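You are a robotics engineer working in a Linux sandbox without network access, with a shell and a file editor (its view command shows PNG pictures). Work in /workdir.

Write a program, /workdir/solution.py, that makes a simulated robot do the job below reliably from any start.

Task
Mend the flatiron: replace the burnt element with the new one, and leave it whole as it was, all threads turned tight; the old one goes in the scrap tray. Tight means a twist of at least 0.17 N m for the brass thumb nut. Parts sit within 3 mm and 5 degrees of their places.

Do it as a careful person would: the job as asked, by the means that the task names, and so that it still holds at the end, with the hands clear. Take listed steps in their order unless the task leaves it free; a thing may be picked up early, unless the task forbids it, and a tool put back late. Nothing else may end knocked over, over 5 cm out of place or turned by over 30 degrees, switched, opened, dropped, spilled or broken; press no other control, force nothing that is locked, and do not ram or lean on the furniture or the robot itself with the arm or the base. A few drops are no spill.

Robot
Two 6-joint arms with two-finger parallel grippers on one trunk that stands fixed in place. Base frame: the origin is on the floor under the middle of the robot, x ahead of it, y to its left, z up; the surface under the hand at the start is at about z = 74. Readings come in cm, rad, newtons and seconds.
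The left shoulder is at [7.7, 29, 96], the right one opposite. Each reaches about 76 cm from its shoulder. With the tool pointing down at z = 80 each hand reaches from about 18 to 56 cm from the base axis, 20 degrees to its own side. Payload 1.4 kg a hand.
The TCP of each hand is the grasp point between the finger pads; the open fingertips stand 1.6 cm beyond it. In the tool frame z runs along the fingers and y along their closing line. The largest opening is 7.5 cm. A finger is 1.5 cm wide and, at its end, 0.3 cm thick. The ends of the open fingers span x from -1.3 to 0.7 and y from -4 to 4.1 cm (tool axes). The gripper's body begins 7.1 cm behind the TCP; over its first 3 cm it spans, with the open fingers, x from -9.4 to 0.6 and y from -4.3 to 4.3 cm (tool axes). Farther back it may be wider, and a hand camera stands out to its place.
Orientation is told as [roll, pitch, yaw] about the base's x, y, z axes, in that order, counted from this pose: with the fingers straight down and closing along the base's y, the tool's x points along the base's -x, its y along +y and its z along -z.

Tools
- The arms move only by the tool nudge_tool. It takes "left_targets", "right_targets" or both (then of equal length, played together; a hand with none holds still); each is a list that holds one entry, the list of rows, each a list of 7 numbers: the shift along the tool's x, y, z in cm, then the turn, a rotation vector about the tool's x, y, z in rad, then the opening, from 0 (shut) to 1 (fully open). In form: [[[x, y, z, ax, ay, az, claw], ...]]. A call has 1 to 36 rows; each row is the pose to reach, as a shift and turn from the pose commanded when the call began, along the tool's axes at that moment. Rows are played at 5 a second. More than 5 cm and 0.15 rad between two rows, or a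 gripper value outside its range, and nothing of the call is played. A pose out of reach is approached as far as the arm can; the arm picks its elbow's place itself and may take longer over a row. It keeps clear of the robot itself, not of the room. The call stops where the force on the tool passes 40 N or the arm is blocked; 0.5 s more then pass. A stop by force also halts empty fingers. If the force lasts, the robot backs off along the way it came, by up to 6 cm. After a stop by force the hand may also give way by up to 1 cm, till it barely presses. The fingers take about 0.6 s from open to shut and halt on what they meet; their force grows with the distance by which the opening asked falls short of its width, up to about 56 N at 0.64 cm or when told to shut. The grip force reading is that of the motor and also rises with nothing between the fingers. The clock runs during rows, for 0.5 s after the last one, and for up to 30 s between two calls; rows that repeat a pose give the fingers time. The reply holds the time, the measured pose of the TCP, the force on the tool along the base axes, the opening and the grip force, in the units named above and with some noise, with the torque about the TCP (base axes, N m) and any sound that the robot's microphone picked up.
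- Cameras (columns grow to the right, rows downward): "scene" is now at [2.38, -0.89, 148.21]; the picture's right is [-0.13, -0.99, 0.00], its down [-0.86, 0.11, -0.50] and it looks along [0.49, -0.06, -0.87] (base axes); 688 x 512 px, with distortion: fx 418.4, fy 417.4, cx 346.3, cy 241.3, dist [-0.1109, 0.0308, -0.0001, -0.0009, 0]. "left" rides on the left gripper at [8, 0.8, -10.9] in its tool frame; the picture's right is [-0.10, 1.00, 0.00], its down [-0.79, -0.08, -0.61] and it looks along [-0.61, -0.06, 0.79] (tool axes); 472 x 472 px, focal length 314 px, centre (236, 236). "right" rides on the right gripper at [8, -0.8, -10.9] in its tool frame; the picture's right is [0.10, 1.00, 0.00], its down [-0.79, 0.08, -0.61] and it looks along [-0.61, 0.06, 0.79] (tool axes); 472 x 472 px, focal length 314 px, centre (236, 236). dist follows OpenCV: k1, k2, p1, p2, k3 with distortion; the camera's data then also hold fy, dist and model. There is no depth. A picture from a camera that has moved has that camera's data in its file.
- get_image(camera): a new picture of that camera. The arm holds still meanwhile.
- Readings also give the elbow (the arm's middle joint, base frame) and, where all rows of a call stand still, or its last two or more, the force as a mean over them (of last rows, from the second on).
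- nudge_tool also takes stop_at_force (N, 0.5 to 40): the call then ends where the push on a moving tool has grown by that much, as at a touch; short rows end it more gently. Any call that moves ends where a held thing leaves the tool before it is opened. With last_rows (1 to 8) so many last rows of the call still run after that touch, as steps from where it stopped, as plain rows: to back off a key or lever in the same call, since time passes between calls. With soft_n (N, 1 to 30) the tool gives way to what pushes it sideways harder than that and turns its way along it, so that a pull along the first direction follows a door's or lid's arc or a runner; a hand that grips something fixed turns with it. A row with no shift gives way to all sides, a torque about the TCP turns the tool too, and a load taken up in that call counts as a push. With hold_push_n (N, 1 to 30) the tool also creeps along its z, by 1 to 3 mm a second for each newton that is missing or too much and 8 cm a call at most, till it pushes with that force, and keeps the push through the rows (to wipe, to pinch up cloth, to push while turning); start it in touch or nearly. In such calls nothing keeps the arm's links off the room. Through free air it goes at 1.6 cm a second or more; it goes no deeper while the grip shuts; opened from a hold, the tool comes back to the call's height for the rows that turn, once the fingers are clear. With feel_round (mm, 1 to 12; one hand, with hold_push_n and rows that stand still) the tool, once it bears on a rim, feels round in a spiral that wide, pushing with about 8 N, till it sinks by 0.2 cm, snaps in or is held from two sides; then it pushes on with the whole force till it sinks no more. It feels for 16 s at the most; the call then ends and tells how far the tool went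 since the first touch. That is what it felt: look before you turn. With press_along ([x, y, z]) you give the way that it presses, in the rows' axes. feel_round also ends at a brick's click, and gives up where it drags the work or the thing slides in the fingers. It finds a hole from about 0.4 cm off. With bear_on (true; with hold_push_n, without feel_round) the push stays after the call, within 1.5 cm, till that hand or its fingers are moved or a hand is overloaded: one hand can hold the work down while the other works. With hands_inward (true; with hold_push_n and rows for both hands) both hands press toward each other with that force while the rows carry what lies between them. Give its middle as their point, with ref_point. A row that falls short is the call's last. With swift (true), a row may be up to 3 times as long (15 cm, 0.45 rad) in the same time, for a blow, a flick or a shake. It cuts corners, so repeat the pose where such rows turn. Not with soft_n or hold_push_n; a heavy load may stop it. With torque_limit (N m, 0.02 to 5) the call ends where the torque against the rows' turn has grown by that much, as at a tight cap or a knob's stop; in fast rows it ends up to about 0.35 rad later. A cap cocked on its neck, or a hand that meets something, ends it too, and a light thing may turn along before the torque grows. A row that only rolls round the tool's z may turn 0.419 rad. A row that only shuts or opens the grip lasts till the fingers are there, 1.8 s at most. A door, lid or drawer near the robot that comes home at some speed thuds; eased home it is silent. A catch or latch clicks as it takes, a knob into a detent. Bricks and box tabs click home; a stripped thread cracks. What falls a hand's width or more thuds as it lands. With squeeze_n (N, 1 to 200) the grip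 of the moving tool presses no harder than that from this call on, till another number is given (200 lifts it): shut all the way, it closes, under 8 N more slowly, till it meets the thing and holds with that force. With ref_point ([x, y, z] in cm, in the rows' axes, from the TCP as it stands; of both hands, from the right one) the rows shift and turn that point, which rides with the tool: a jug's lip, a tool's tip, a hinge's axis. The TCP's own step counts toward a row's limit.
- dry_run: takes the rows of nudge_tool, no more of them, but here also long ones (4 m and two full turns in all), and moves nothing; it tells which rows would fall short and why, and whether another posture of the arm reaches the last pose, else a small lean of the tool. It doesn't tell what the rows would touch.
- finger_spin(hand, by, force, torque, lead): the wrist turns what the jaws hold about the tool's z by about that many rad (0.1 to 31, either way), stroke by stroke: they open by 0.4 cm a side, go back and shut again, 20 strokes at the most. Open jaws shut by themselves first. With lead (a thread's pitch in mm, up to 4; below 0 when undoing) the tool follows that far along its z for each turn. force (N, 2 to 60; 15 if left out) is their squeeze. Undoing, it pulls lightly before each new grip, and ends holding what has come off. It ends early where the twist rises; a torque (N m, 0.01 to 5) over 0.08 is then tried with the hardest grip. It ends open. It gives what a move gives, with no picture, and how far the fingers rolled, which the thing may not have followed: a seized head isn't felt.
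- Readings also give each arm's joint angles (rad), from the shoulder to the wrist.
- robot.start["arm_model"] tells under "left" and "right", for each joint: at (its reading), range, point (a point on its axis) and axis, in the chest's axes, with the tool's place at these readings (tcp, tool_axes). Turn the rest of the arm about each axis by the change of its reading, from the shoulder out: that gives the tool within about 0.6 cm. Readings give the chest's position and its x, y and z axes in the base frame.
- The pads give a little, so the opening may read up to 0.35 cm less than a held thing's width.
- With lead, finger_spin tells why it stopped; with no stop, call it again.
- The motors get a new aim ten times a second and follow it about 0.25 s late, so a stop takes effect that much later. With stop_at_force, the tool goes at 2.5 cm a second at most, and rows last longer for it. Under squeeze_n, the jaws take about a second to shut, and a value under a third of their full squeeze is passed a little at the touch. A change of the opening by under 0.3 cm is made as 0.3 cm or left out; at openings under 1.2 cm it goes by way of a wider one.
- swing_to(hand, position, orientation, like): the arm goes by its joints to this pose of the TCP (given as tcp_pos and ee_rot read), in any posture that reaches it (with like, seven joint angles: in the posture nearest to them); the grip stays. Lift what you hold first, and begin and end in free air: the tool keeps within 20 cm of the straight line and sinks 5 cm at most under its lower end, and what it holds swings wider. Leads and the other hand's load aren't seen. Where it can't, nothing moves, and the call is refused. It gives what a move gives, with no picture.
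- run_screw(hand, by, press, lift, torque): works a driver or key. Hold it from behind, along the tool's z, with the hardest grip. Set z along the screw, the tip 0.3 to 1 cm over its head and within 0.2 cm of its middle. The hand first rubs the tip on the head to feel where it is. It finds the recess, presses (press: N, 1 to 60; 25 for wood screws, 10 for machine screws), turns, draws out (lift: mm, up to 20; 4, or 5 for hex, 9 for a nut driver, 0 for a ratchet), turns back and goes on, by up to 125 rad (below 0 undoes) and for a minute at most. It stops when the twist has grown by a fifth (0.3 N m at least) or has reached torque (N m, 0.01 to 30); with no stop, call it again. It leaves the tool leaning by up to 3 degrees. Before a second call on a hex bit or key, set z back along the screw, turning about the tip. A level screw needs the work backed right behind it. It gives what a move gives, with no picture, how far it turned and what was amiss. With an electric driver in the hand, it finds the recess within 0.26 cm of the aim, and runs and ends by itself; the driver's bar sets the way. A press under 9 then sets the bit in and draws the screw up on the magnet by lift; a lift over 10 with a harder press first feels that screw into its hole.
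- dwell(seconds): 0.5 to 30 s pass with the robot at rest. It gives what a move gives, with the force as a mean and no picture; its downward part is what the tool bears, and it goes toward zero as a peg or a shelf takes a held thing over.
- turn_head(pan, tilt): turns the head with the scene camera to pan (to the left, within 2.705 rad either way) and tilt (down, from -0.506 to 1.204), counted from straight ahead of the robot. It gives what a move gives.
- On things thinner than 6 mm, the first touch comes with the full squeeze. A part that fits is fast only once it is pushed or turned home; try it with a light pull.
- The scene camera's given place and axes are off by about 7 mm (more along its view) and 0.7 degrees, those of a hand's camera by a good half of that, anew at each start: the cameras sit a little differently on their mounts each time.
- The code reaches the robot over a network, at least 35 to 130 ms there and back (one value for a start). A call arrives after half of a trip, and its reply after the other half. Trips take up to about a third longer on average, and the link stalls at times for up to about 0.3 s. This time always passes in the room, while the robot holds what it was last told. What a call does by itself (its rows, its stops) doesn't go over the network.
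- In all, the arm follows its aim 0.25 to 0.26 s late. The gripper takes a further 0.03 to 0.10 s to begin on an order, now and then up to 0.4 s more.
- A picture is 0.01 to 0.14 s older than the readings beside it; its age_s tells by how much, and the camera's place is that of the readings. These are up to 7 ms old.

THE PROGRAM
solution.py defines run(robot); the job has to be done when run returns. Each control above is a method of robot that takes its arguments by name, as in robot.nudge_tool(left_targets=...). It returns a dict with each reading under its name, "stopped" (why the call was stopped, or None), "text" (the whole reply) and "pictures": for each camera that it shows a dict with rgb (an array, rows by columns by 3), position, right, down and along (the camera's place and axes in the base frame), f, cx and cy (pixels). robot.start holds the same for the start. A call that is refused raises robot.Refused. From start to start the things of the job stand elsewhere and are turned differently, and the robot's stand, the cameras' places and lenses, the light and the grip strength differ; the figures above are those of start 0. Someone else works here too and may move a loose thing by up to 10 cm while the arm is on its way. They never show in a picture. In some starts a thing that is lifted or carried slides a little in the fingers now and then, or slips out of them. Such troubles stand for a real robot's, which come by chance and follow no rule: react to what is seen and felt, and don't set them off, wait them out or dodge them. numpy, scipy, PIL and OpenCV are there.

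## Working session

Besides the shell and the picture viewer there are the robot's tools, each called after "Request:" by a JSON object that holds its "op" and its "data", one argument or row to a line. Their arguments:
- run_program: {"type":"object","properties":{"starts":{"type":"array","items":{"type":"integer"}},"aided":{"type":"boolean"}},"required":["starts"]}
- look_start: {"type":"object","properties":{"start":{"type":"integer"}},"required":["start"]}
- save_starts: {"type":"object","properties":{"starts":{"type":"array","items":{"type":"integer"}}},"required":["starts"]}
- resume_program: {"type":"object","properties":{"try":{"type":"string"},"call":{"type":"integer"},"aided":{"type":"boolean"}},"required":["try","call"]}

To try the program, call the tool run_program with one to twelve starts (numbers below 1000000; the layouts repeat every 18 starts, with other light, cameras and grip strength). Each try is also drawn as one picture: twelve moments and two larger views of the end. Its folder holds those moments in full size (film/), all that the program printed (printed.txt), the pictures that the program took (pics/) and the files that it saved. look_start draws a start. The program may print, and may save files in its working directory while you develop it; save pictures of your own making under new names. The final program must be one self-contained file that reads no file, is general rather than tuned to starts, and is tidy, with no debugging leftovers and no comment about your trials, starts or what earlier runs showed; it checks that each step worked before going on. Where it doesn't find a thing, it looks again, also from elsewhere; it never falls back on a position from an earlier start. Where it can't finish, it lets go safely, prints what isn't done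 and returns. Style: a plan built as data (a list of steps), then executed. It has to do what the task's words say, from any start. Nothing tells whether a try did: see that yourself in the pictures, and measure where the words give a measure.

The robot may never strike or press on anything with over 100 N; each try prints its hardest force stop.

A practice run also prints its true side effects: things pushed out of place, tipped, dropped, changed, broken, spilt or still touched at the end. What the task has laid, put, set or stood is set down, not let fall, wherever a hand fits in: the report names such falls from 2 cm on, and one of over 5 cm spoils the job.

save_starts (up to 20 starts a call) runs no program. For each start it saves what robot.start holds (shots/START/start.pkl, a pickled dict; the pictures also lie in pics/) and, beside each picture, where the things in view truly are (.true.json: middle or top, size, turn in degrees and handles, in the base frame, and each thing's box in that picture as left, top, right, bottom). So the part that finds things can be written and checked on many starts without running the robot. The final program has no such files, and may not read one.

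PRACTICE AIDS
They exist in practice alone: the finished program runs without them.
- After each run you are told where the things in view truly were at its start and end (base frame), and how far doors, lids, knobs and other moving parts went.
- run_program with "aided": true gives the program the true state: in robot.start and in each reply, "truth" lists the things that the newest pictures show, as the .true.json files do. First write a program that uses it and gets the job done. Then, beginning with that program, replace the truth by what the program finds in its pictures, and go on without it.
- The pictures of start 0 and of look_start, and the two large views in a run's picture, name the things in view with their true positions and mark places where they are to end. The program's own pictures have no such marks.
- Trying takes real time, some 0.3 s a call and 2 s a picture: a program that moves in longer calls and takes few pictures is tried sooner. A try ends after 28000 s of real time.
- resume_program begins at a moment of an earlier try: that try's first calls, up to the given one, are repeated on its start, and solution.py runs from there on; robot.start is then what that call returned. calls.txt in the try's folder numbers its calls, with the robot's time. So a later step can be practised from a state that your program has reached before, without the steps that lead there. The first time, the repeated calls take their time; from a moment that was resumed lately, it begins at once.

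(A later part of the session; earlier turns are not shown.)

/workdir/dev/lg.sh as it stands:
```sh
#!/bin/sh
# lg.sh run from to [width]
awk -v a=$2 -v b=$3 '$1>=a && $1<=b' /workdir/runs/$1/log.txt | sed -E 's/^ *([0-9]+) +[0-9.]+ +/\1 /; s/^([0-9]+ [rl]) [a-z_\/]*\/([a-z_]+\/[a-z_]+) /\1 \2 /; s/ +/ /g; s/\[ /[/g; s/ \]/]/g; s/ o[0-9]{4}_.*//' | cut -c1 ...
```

Request:
{"op": "run_program", "data": {
  "starts": [0,1,2,3,4,7,8,9,14,17],
  "aided": true
}}

```text
start 0: the program ran to its end; ended at 1412 s after 1132 calls; force stops 0; side effects: none; picture: runs/019_start0/film.png
truly, at the start (base frame, cm): soleplate middle [40.8, -5.1, 80.9], turned -92.0 degrees; new element middle [43.9, -39.2, 76.6], turned -91.0 degrees; chrome cover middle [40.8, -5.1, 78.0], turned -92.0 degrees; red heat knob middle [40.8, -4.1, 80.9], turned -92.0 degrees; black iron handle middle [40.8, -3.9, 82.9], turned -92.0 degrees; brass thumb nut middle [40.9, 0.6, 86.3], turned -92.0 degrees; brass thumb nut middle [40.7, -8.8, 86.3], turned -92.0 degrees; scrap top [43.5, 20.1, 75.3], turned -91.0 degrees; iron repair board middle [34.2, -8.8, 74.8], turned -91.0 degrees; scrap tray middle [43.5, 20.1, 76.3], turned -91.0 degrees; iron leaflet middle [59.9, -9.1, 87.3], turned -91.0 degrees
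truly, at the end (base frame, cm): soleplate middle [40.7, -4.6, 80.9], turned -92.0 degrees; chrome cover middle [40.8, -4.6, 78.0], turned -92.0 degrees; red heat knob middle [40.9, -3.8, 80.9], turned -92.0 degrees; black iron handle middle [40.8, -3.4, 82.9], turned -92.0 degrees; brass thumb nut middle [40.9, 1.0, 86.3], turned -38.0 degrees; brass thumb nut middle [40.6, -8.4, 86.3], turned -7.0 degrees; burnt element middle [43.8, 20.1, 76.2], turned -91.0 degrees; scrap top [43.5, 20.1, 75.3], turned -91.0 degrees; scrap tray middle [43.5, 20.1, 76.3], turned -91.0 degrees; iron repair board middle [34.2, -8.8, 74.8], turned -91.0 degrees
Couldn't put on the plate: the plate doesn't come to rest in its place.
The iron is mended.

start 1: the program ran to its end; ended at 1275 s after 927 calls; force stops 0; side effects: none; picture: runs/019_start1/film.png
truly, at the start (base frame, cm): soleplate middle [35.2, -12.1, 80.9], turned -50.0 degrees; new element middle [51.2, -46.2, 76.6], turned -87.0 degrees; chrome cover middle [35.2, -12.1, 78.0], turned -50.0 degrees; red heat knob middle [34.6, -11.4, 80.9], turned -50.0 degrees; black iron handle middle [34.4, -11.2, 82.9], turned -50.0 degrees; brass thumb nut middle [31.5, -7.8, 86.3], turned -50.0 degrees; brass thumb nut middle [37.6, -15.0, 86.3], turned -50.0 degrees; scrap top [46.9, 12.9, 75.3], turned -87.0 degrees; iron repair board middle [39.5, -16.5, 74.8], turned -87.0 degrees; scrap tray middle [46.9, 12.9, 76.3], turned -87.0 degrees; iron leaflet middle [65.2, -15.1, 87.3], turned -87.0 degrees
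truly, at the end (base frame, cm): soleplate middle [35.3, -12.3, 80.9], turned -49.0 degrees; chrome cover middle [35.4, -12.2, 78.0], turned -50.0 degrees; red heat knob middle [34.7, -11.5, 80.9], turned -50.0 degrees; black iron handle middle [34.6, -11.4, 82.9], turned -50.0 degrees; brass thumb nut middle [31.7, -8.0, 86.3], turned -27.0 degrees; brass thumb nut middle [37.8, -15.1, 86.3], turned 5.0 degrees; burnt element middle [46.2, 12.8, 76.2], turned -87.0 degrees; scrap top [47.0, 12.9, 75.3], turned -87.0 degrees; iron repair board middle [39.5, -16.6, 74.8], turned -87.0 degrees; scrap tray middle [47.0, 12.9, 76.3], turned -87.0 degrees
The iron is mended.

start 2: the program ran to its end; ended at 1294 s after 1051 calls; force stops 0; side effects: none; picture: runs/019_start2/film.png
truly, at the start (base frame, cm): soleplate middle [38.6, -1.7, 80.9], turned -89.0 degrees; new element middle [44.7, -38.4, 76.6], turned -89.0 degrees; chrome cover middle [38.6, -1.7, 78.0], turned -89.0 degrees; red heat knob middle [38.5, -0.8, 80.9], turned -89.0 degrees; black iron handle middle [38.5, -0.5, 82.9], turned -89.0 degrees; brass thumb nut middle [38.5, 3.9, 86.3], turned -89.0 degrees; brass thumb nut middle [38.6, -5.5, 86.3], turned -89.0 degrees; scrap top [42.3, 20.9, 75.3], turned -89.0 degrees; iron repair board middle [34.0, -8.3, 74.8], turned -89.0 degrees; scrap tray middle [42.3, 20.9, 76.3], turned -89.0 degrees; iron leaflet middle [59.7, -7.7, 87.3], turned -89.0 degrees
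truly, at the end (base frame, cm): soleplate middle [38.5, -1.6, 80.9], turned -89.0 degrees; chrome cover middle [38.6, -1.6, 78.0], turned -89.0 degrees; red heat knob middle [38.6, -0.8, 80.9], turned -89.0 degrees; black iron handle middle [38.6, -0.4, 82.9], turned -89.0 degrees; brass thumb nut middle [38.4, 4.0, 86.3], turned -68.0 degrees; brass thumb nut middle [38.6, -5.4, 86.3], turned -42.0 degrees; burnt element middle [42.9, 20.8, 76.2], turned -88.0 degrees; scrap top [42.3, 20.9, 75.3], turned -89.0 degrees; scrap tray middle [42.3, 20.9, 76.3], turned -89.0 degrees; iron repair board middle [34.0, -8.3, 74.8], turned -89.0 degrees
Couldn't put on the new element: the right hand has no free way.
The iron is mended.

start 3: the program ran to its end; ended at 1486 s after 1245 calls; force stops 0; side effects: none; picture: runs/019_start3/film.png
truly, at the start (base frame, cm): soleplate middle [41.1, -1.8, 80.9], turned -86.0 degrees; new element middle [55.8, -37.3, 76.6], turned -87.0 degrees; chrome cover middle [41.1, -1.8, 78.0], turned -86.0 degrees; red heat knob middle [41.0, -0.9, 80.9], turned -86.0 degrees; black iron handle middle [41.0, -0.6, 82.9], turned -86.0 degrees; brass thumb nut middle [40.7, 3.8, 86.3], turned -86.0 degrees; brass thumb nut middle [41.3, -5.6, 86.3], turned -86.0 degrees; scrap top [51.9, 21.9, 75.3], turned -87.0 degrees; iron repair board middle [44.3, -7.5, 74.8], turned -87.0 degrees; scrap tray middle [51.9, 21.9, 76.3], turned -87.0 degrees
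truly, at the end (base frame, cm): soleplate middle [41.0, -1.8, 80.9], turned -86.0 degrees; chrome cover middle [41.1, -1.7, 78.0], turned -86.0 degrees; red heat knob middle [40.9, -0.9, 80.9], turned -86.0 degrees; black iron handle middle [41.0, -0.6, 82.9], turned -86.0 degrees; brass thumb nut middle [40.6, 3.8, 86.3], turned -98.0 degrees; brass thumb nut middle [41.3, -5.6, 86.3], turned -90.0 degrees; burnt element middle [51.5, 21.6, 76.2], turned -85.0 degrees; scrap top [51.9, 21.9, 75.3], turned -87.0 degrees; scrap tray middle [51.9, 21.9, 76.3], turned -87.0 degrees
Couldn't put on the plate: the plate doesn't come to rest in its place.
Couldn't tighten the front nut: the right arm was stopped: stopped in row 10 (right hand): the held thing left the tool; the commanded pose is now the measured one.
Couldn't tighten the rear nut: the right arm was stopped: stopped in row 9 (right hand): the held thing left the tool; the commanded pose is now the measured one.
The iron is mended.

start 4: the program ran to its end; ended at 1199 s after 906 calls; force stops 0; side effects: none; picture: runs/019_start4/film.png
truly, at the start (base frame, cm): soleplate middle [43.9, -1.7, 80.9], turned -73.0 degrees; new element middle [49.1, -36.6, 76.6], turned -88.0 degrees; chrome cover middle [43.9, -1.7, 78.0], turned -73.0 degrees; red heat knob middle [43.6, -0.8, 80.9], turned -73.0 degrees; black iron handle middle [43.5, -0.6, 82.9], turned -73.0 degrees; brass thumb nut middle [42.2, 3.7, 86.3], turned -73.0 degrees; brass thumb nut middle [45.0, -5.3, 86.3], turned -73.0 degrees; scrap top [45.8, 22.6, 75.3], turned -88.0 degrees; iron repair board middle [37.9, -6.7, 74.8], turned -88.0 degrees; scrap tray middle [45.8, 22.6, 76.3], turned -88.0 degrees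; iron leaflet middle [63.6, -5.7, 87.3], turned -88.0 degrees
truly, at the end (base frame, cm): soleplate middle [43.6, -1.6, 80.9], turned -72.0 degrees; chrome cover middle [43.7, -1.5, 78.0], turned -72.0 degrees; red heat knob middle [43.4, -0.7, 80.9], turned -72.0 degrees; black iron handle middle [43.2, -0.4, 82.9], turned -72.0 degrees; brass thumb nut middle [41.9, 3.7, 86.3], turned -127.0 degrees; brass thumb nut middle [44.8, -5.2, 86.3], turned -131.0 degrees; burnt element middle [45.7, 22.4, 76.2], turned -88.0 degrees; scrap top [45.8, 22.6, 75.3], turned -88.0 degrees; scrap tray middle [45.8, 22.6, 76.3], turned -88.0 degrees; iron repair board middle [37.9, -6.7, 74.8], turned -88.0 degrees
Couldn't tighten the rear nut: the right arm was stopped: stopped in row 10 (right hand): the held thing left the tool; the commanded pose is now the measured one.
The iron is mended.

start 7: the program ran to its end; ended at 1259 s after 993 calls; force stops 0; side effects: none; picture: runs/019_start7/film.png
truly, at the start (base frame, cm): soleplate middle [49.0, -13.1, 80.9], turned -85.0 degrees; new element middle [58.3, -47.9, 76.6], turned -90.0 degrees; chrome cover middle [49.0, -13.1, 78.0], turned -85.0 degrees; red heat knob middle [49.0, -12.1, 80.9], turned -85.0 degrees; black iron handle middle [48.9, -11.9, 82.9], turned -85.0 degrees; brass thumb nut middle [48.5, -7.5, 86.3], turned -85.0 degrees; brass thumb nut middle [49.4, -16.8, 86.3], turned -85.0 degrees; scrap top [57.2, 11.4, 75.3], turned -90.0 degrees; iron repair board middle [48.3, -17.6, 74.8], turned -90.0 degrees; scrap tray middle [57.2, 11.4, 76.3], turned -90.0 degrees; iron leaflet middle [74.0, -17.5, 87.3], turned -90.0 degrees
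truly, at the end (base frame, cm): soleplate middle [49.0, -13.1, 80.9], turned -84.0 degrees; chrome cover middle [49.1, -13.1, 78.0], turned -84.0 degrees; red heat knob middle [49.0, -12.1, 80.9], turned -85.0 degrees; black iron handle middle [48.9, -11.8, 82.9], turned -84.0 degrees; brass thumb nut middle [48.5, -7.5, 86.3], turned -90.0 degrees; brass thumb nut middle [49.4, -16.8, 86.3], turned -82.0 degrees; burnt element middle [57.4, 11.0, 76.2], turned -90.0 degrees; scrap top [57.2, 11.4, 75.3], turned -90.0 degrees; iron repair board middle [48.3, -17.6, 74.8], turned -90.0 degrees
Couldn't tighten the front nut: the right arm was stopped: stopped in row 10 (right hand): the held thing left the tool; the commanded pose is now the measured one.
The iron is mended.

start 8: the program ran to its end; ended at 793 s after 588 calls; force stops 0; side effects: none; picture: runs/019_start8/film.png
truly, at the start (base frame, cm): soleplate middle [45.9, 2.5, 80.9], turned -98.0 degrees; new element middle [47.0, -32.7, 76.6], turned -94.0 degrees; chrome cover middle [45.9, 2.5, 78.0], turned -98.0 degrees; red heat knob middle [46.1, 3.4, 80.9], turned -98.0 degrees; black iron handle middle [46.1, 3.6, 82.9], turned -98.0 degrees; brass thumb nut middle [46.7, 8.0, 86.3], turned -98.0 degrees; brass thumb nut middle [45.4, -1.3, 86.3], turned -98.0 degrees; scrap top [50.6, 26.5, 75.3], turned -94.0 degrees; iron repair board middle [39.3, -1.7, 74.8], turned -94.0 degrees; scrap tray middle [50.6, 26.5, 76.3], turned -94.0 degrees; iron leaflet middle [65.0, -3.7, 87.3], turned -94.0 degrees
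truly, at the end (base frame, cm): soleplate middle [27.6, -11.2, 80.9], turned -114.0 degrees; new element middle [47.4, -32.6, 76.6], turned -94.0 degrees; pressure plate middle [31.0, 9.7, 76.0], turned -141.0 degrees; thermostat middle [32.5, 11.0, 78.1], turned -141.0 degrees; chrome cover middle [29.7, -36.9, 77.2], turned -176.0 degrees; red heat knob middle [37.5, -19.4, 75.5], turned -93.0 degrees; black iron handle middle [42.1, -2.4, 77.5], turned -107.0 degrees; brass thumb nut middle [29.6, -24.4, 75.7], turned -82.0 degrees; brass thumb nut middle [46.6, -15.9, 75.7], turned -15.0 degrees; burnt element middle [31.9, 10.4, 75.8], turned -141.0 degrees; scrap top [50.6, 26.5, 75.3], turned -94.0 degrees; scrap tray middle [50.6, 26.5, 76.3], turned -94.0 degrees
Couldn't put on the new element: the right hand has no free way.
Couldn't put on the new element: the right hand has no free way.
Couldn't put on the new element: the soleplate is not to be seen.
Couldn't put on the new element: the right hand has no free way.
Couldn't put on the new element: the right hand has no free way.
Couldn't put on the new element: the right hand has no free way.
Not done: put on the new element; free the plate; put on the plate; put on the cover; put on the knob; put on the handle; tighten the front nut; tighten the rear nut; scrap the burnt element; put the iron back; inspect the iron; draw the hands back.

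start 9: the program ran to its end; ended at 1650 s after 1436 calls; force stops 0; side effects: none; picture: runs/019_start9/film.png
truly, at the start (base frame, cm): soleplate middle [40.5, -9.9, 80.9], turned -89.0 degrees; new element middle [46.7, -46.4, 76.6], turned -87.0 degrees; chrome cover middle [40.5, -9.9, 78.0], turned -89.0 degrees; red heat knob middle [40.5, -9.0, 80.9], turned -89.0 degrees; black iron handle middle [40.5, -8.7, 82.9], turned -89.0 degrees; brass thumb nut middle [40.4, -4.3, 86.3], turned -89.0 degrees; brass thumb nut middle [40.6, -13.7, 86.3], turned -89.0 degrees; scrap top [42.7, 12.8, 75.3], turned -87.0 degrees; iron repair board middle [35.2, -16.6, 74.8], turned -87.0 degrees; scrap tray middle [42.7, 12.8, 76.3], turned -87.0 degrees; iron leaflet middle [60.9, -15.4, 87.3], turned -87.0 degrees
truly, at the end (base frame, cm): soleplate middle [40.5, -9.4, 80.9], turned -89.0 degrees; chrome cover middle [40.5, -9.4, 78.0], turned -89.0 degrees; red heat knob middle [40.6, -8.5, 80.9], turned -89.0 degrees; black iron handle middle [40.5, -8.3, 82.9], turned -89.0 degrees; brass thumb nut middle [40.4, -3.8, 86.3], turned -44.0 degrees; brass thumb nut middle [40.5, -13.2, 86.3], turned -34.0 degrees; burnt element middle [42.2, 13.2, 76.2], turned -86.0 degrees; scrap top [42.7, 12.7, 75.3], turned -87.0 degrees; iron repair board middle [35.2, -16.7, 74.8], turned -87.0 degrees; scrap tray middle [42.7, 12.7, 76.3], turned -87.0 degrees
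Couldn't put on the plate: the plate doesn't come to rest in its place.
Couldn't put on the knob: the knob doesn't go on.
The iron is mended.

start 14: the program ran to its end; ended at 776 s after 591 calls; force stops 0; side effects: none; picture: runs/019_start14/film.png
truly, at the start (base frame, cm): soleplate middle [42.7, -3.7, 80.9], turned -140.0 degrees; new element middle [26.8, -38.0, 76.6], turned -138.0 degrees; chrome cover middle [42.7, -3.7, 78.0], turned -140.0 degrees; red heat knob middle [43.4, -3.1, 80.9], turned -140.0 degrees; black iron handle middle [43.6, -2.9, 82.9], turned -140.0 degrees; brass thumb nut middle [47.0, 0.0, 86.3], turned -140.0 degrees; brass thumb nut middle [39.8, -6.1, 86.3], turned -140.0 degrees; scrap top [70.3, 2.2, 75.3], turned -138.0 degrees; iron repair board middle [42.7, -10.4, 74.8], turned -138.0 degrees; iron leaflet middle [59.8, -29.5, 87.3], turned -138.0 degrees
truly, at the end (base frame, cm): soleplate middle [27.1, -15.9, 80.9], turned -97.0 degrees; new element middle [27.0, -39.1, 76.6], turned -133.0 degrees; pressure plate middle [38.6, -17.6, 76.0], turned -136.0 degrees; thermostat middle [40.0, -16.2, 78.1], turned -136.0 degrees; chrome cover middle [37.6, -0.6, 77.2], turned -174.0 degrees; red heat knob middle [37.0, -28.5, 75.5], turned -156.0 degrees; black iron handle middle [48.3, -21.9, 77.5], turned -136.0 degrees; brass thumb nut middle [21.3, -28.2, 75.7], turned -151.0 degrees; brass thumb nut middle [49.9, -8.0, 75.7], turned -134.0 degrees; burnt element middle [39.5, -16.8, 75.8], turned -136.0 degrees; scrap top [70.3, 2.2, 75.3], turned -138.0 degrees; iron leaflet middle [59.8, -29.5, 87.3], turned -138.0 degrees; iron repair board middle [42.7, -10.4, 74.8], turned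 -138.0 degrees
Couldn't put on the new element: the soleplate is not to be seen.
Couldn't put on the new element: the right hand has no free way.
Couldn't put on the new element: the right hand has no free way.
Couldn't put on the new element: the right hand has no free way.
Couldn't put on the new element: the right hand has no free way.
Couldn't put on the new element: the right hand has no free way.
Not done: put on the new element; free the plate; put on the plate; put on the cover; put on the knob; put on the handle; tighten the front nut; tighten the rear nut; scrap the burnt element; put the iron back; inspect the iron; draw the hands back.

start 17: the program ran to its end; ended at 1297 s after 1029 calls; force stops 0; side effects: none; picture: runs/019_start17/film.png
truly, at the start (base frame, cm): soleplate middle [48.0, -12.2, 80.9], turned -81.0 degrees; new element middle [61.1, -47.6, 76.6], turned -91.0 degrees; chrome cover middle [48.0, -12.2, 78.0], turned -81.0 degrees; red heat knob middle [47.9, -11.2, 80.9], turned -81.0 degrees; black iron handle middle [47.8, -11.0, 82.9], turned -81.0 degrees; brass thumb nut middle [47.2, -6.6, 86.3], turned -81.0 degrees; brass thumb nut middle [48.6, -15.9, 86.3], turned -81.0 degrees; scrap top [61.5, 11.7, 75.3], turned -91.0 degrees; iron repair board middle [51.8, -17.1, 74.8], turned -91.0 degrees; scrap tray middle [61.5, 11.7, 76.3], turned -91.0 degrees
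truly, at the end (base frame, cm): soleplate middle [48.0, -12.3, 80.9], turned -81.0 degrees; chrome cover middle [48.1, -12.3, 78.0], turned -81.0 degrees; red heat knob middle [47.9, -11.5, 80.9], turned -79.0 degrees; black iron handle middle [47.8, -11.1, 82.9], turned -81.0 degrees; brass thumb nut middle [47.1, -6.7, 86.3], turned -87.0 degrees; brass thumb nut middle [48.6, -16.0, 86.3], turned -67.0 degrees; burnt element middle [61.3, 11.7, 76.2], turned -92.0 degrees; scrap top [61.5, 11.5, 75.3], turned -91.0 degrees; iron repair board middle [51.8, -17.1, 74.8], turned -91.0 degrees
Couldn't put on the new element: the right hand has no free way.
Couldn't put the iron back: the right arm was stopped: stopped in row 2 (right hand): the held thing left the tool; the commanded pose is now the measured one.
The iron is mended.
```

```bash
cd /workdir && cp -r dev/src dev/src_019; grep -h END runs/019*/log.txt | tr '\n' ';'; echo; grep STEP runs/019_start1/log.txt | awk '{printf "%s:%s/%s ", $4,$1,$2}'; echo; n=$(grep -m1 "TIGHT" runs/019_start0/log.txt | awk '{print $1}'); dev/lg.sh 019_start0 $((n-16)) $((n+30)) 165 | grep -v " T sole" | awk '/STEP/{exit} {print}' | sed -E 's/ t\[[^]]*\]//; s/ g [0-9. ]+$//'
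```

```text
1132 1412.2 END 3753 414 MB cpu 64; 927 1274.6 END 3380 447 MB cpu 62; 591  775.5 END 1837 434 MB cpu 67;1029 1297.3 END 3232 431 MB cpu 85;1051 1294.4 END 3492 437 MB cpu 66;1245 1485.9 END 3990 388 MB cpu 78; 906 1199.4 END 3083 447 MB cpu 60; 993 1258.5 END 3159 435 MB cpu 80; 588  793.0 END 1858 438 MB cpu 64;1436 1649.6 END 4331 447 MB cpu 80;
0:0/0.0 1:4/6.7 2:5/6.7 3:80/107.9 4:94/143.8 5:94/143.8 6:122/182.1 7:200/308.8 8:278/434.3 9:304/469.8 10:329/499.5 11:356/531.5 12:386/569.3 13:386/569.3 14:429/619.5 15:445/637.6 16:496/695.2 17:570/778.0 18:604/814.4 19:651/872.6 20:755/1028.2 21:868/1193.6 22:897/1231.0 23:920/1262.4 24:926/1269.6 
953 WIND front nut 0.13 [28.22 -39.18 75.18 y-85.7] [0.94 0.71]
953 T brass thumb nut [37.9, 4.2, 75.7] -22.0 0 [74.9, 76.5]
953 T brass thumb nut [28.9, -43.0, 86.3] 14.0 0 [85.5, 87.1]
954 r grip/set_fingers 1 [28.38 -42.82 87.94 y-112.4] lag [0.02 -0.03 -0.03][-0. 0.2 -0.3] F [0.4, -1.0, 0.1] tw -0.03
955 r stroke/turn_wrist 10 [28.62 -42.53 87.87 y54.0] lag [0.25 0.24 -0.09][0.2 -0.1 0.9] F [-0.3, 1.5, 0.3] tw 0.06
956 r wind_back/set_fingers 1 [28.60 -42.52 87.87 y53.9] lag [0.24 0.25 -0.09][0.3 -0. 0.9] F [-0.1, 0.3, -0.2] tw -0.01
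957 r wind_back/turn_wrist 10 [28.44 -42.85 87.85 y-112.8] lag [0.08 -0.08 -0.11][0.1 0.2 -0.7] F [0.5, -1.1, -0.7] tw -0.04
958 WIND front nut 0.0 [28.22 -39.18 75.18 y-85.7] [0.93 0.72]
958 T brass thumb nut [37.9, 4.2, 75.7] -22.0 0 [74.9, 76.5]
958 T brass thumb nut [28.9, -43.0, 86.3] 8.0 0 [85.5, 87.1]
958 T brass thumb nut [37.9, 4.2, 75.7] -22.0 0 [74.9, 76.5]
958 T brass thumb nut [28.9, -43.0, 86.3] 8.0 0 [85.5, 87.1]
959 r grip/set_fingers 1 [28.37 -42.82 87.85 y-112.5] lag [0. -0.05 -0.11][0.2 0.4 -0.3] F [1.3, -1.1, 0.9] tw -0.07
960 r screw_on/turn_tight 3 [28.41 -42.85 87.75 y-112.5] lag [0.03 -0.03 1.2][-0.1 -0. -0.] F [-0.5, 0.8, 9.6] tw 0.05
961 r screw_on/turn_tight 1 [28.33 -42.93 87.72 y-118.1] lag [-0.05 -0.11 1.17][-0.6 0. 1.9] F [-0.1, 2.6, 12.2] tw 0.23
962 r screw_on/turn_tight 1 [28.33 -42.91 87.70 y-122.1] lag [-0.05 -0.09 1.15][-1. 0.2 1.6] F [-0.9, 1.0, 8.0] tw 0.17
963 r screw_on/turn_tight 1 [28.37 -42.85 87.67 y-125.8] lag [-0. -0.03 1.12][-0.9 0.3 1.5] F [-1.1, 0.8, 6.8] tw 0.13
964 r screw_on/turn_tight 1 [28.37 -42.80 87.68 y-130.3] lag [-0. 0.02 1.13][-1. 0.4 2.5] F [0.1, 1.3, 7.9] tw 0.24
965 r screw_on/turn_tight 1 [28.39 -42.79 87.67 y-133.6] lag [0.02 0.03 1.11][-1. 0.4 2.6] F [-1.7, 2.4, 9.6] tw 0.32
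966 r screw_on/turn_tight 1 [28.39 -42.79 87.66 y-135.2] lag [0.02 0.03 1.11][-1. 0.6 2.8] F [-1.6, 1.3, 8.0] tw 0.27
967 r screw_on/turn_tight 1 [28.39 -42.79 87.66 y-136.4] lag [0.02 0.03 1.11][-1. 0.4 3.3] F [0.1, 0.8, 8.6] tw 0.33
968 r screw_on/turn_tight 1 [28.40 -42.79 87.66 y-138.2] lag [0.02 0.03 1.11][-1. 0.4 3.2] F [-1.5, -0.6, 6.7] tw 0.38
969 r screw_on/turn_tight 2 [28.38 -42.81 87.70 y-138.2] lag [-0.02 -0.02 0.04][-0.2 0.2 -0.] F [-0.1, 0.3, 0.7] tw 0.08
969 TIGHT front nut True
969 T brass thumb nut [37.9, 4.2, 75.7] -22.0 0 [74.9, 76.5]
969 T brass thumb nut [28.9, -43.1, 86.3] -2.0 0 [85.5, 87.1]
970 r screw_on/set_fingers 1 [28.39 -42.81 87.70 y-138.2] lag [-0.01 -0.02 0.04][-0.2 0.2 -0.] F [-0.6, 0.0, 0.2] tw 0.04
971 r glide/steer 3 [28.37 -42.75 89.58 y-138.2] lag [-0.03 0.04 -0.33][0. 0.6 0.] F [-0.5, 0.2, -0.5] tw 0.03
972 r glide/steer 3 [28.50 -42.78 92.25 y-138.2] lag [0.08 0.07 -0.28][0.1 0.5 0.1] F [0.2, 0.5, -1.0] tw -0.01
```

```bash
cd /workdir; ls dev/src; wc -l dev/src/*; ls runs | tail -30
```

```text
00_head.py
10_geometry.py
20_shapes.py
25_parts.py
30_vision.py
40_arm.py
45_calibration.py
50_bench.py
60_looking.py
70_handling.py
80_plan.py
   20 dev/src/00_head.py
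   83 dev/src/10_geometry.py
  106 dev/src/20_shapes.py
   98 dev/src/25_parts.py
  155 dev/src/30_vision.py
  201 dev/src/40_arm.py
   79 dev/src/45_calibration.py
  237 dev/src/50_bench.py
  211 dev/src/60_looking.py
  241 dev/src/70_handling.py
  186 dev/src/80_plan.py
 1617 total
016_start29
016_start31
016_start32
016_start33
016_start35
017_start0
017_start14
017_start8
018_start0
018_start1
018_start10
018_start14
018_start2
018_start3
018_start4
018_start5
018_start6
018_start7
018_start8
018_start9
019_start0
019_start1
019_start14
019_start17
019_start2
019_start3
019_start4
019_start7
019_start8
019_start9
```

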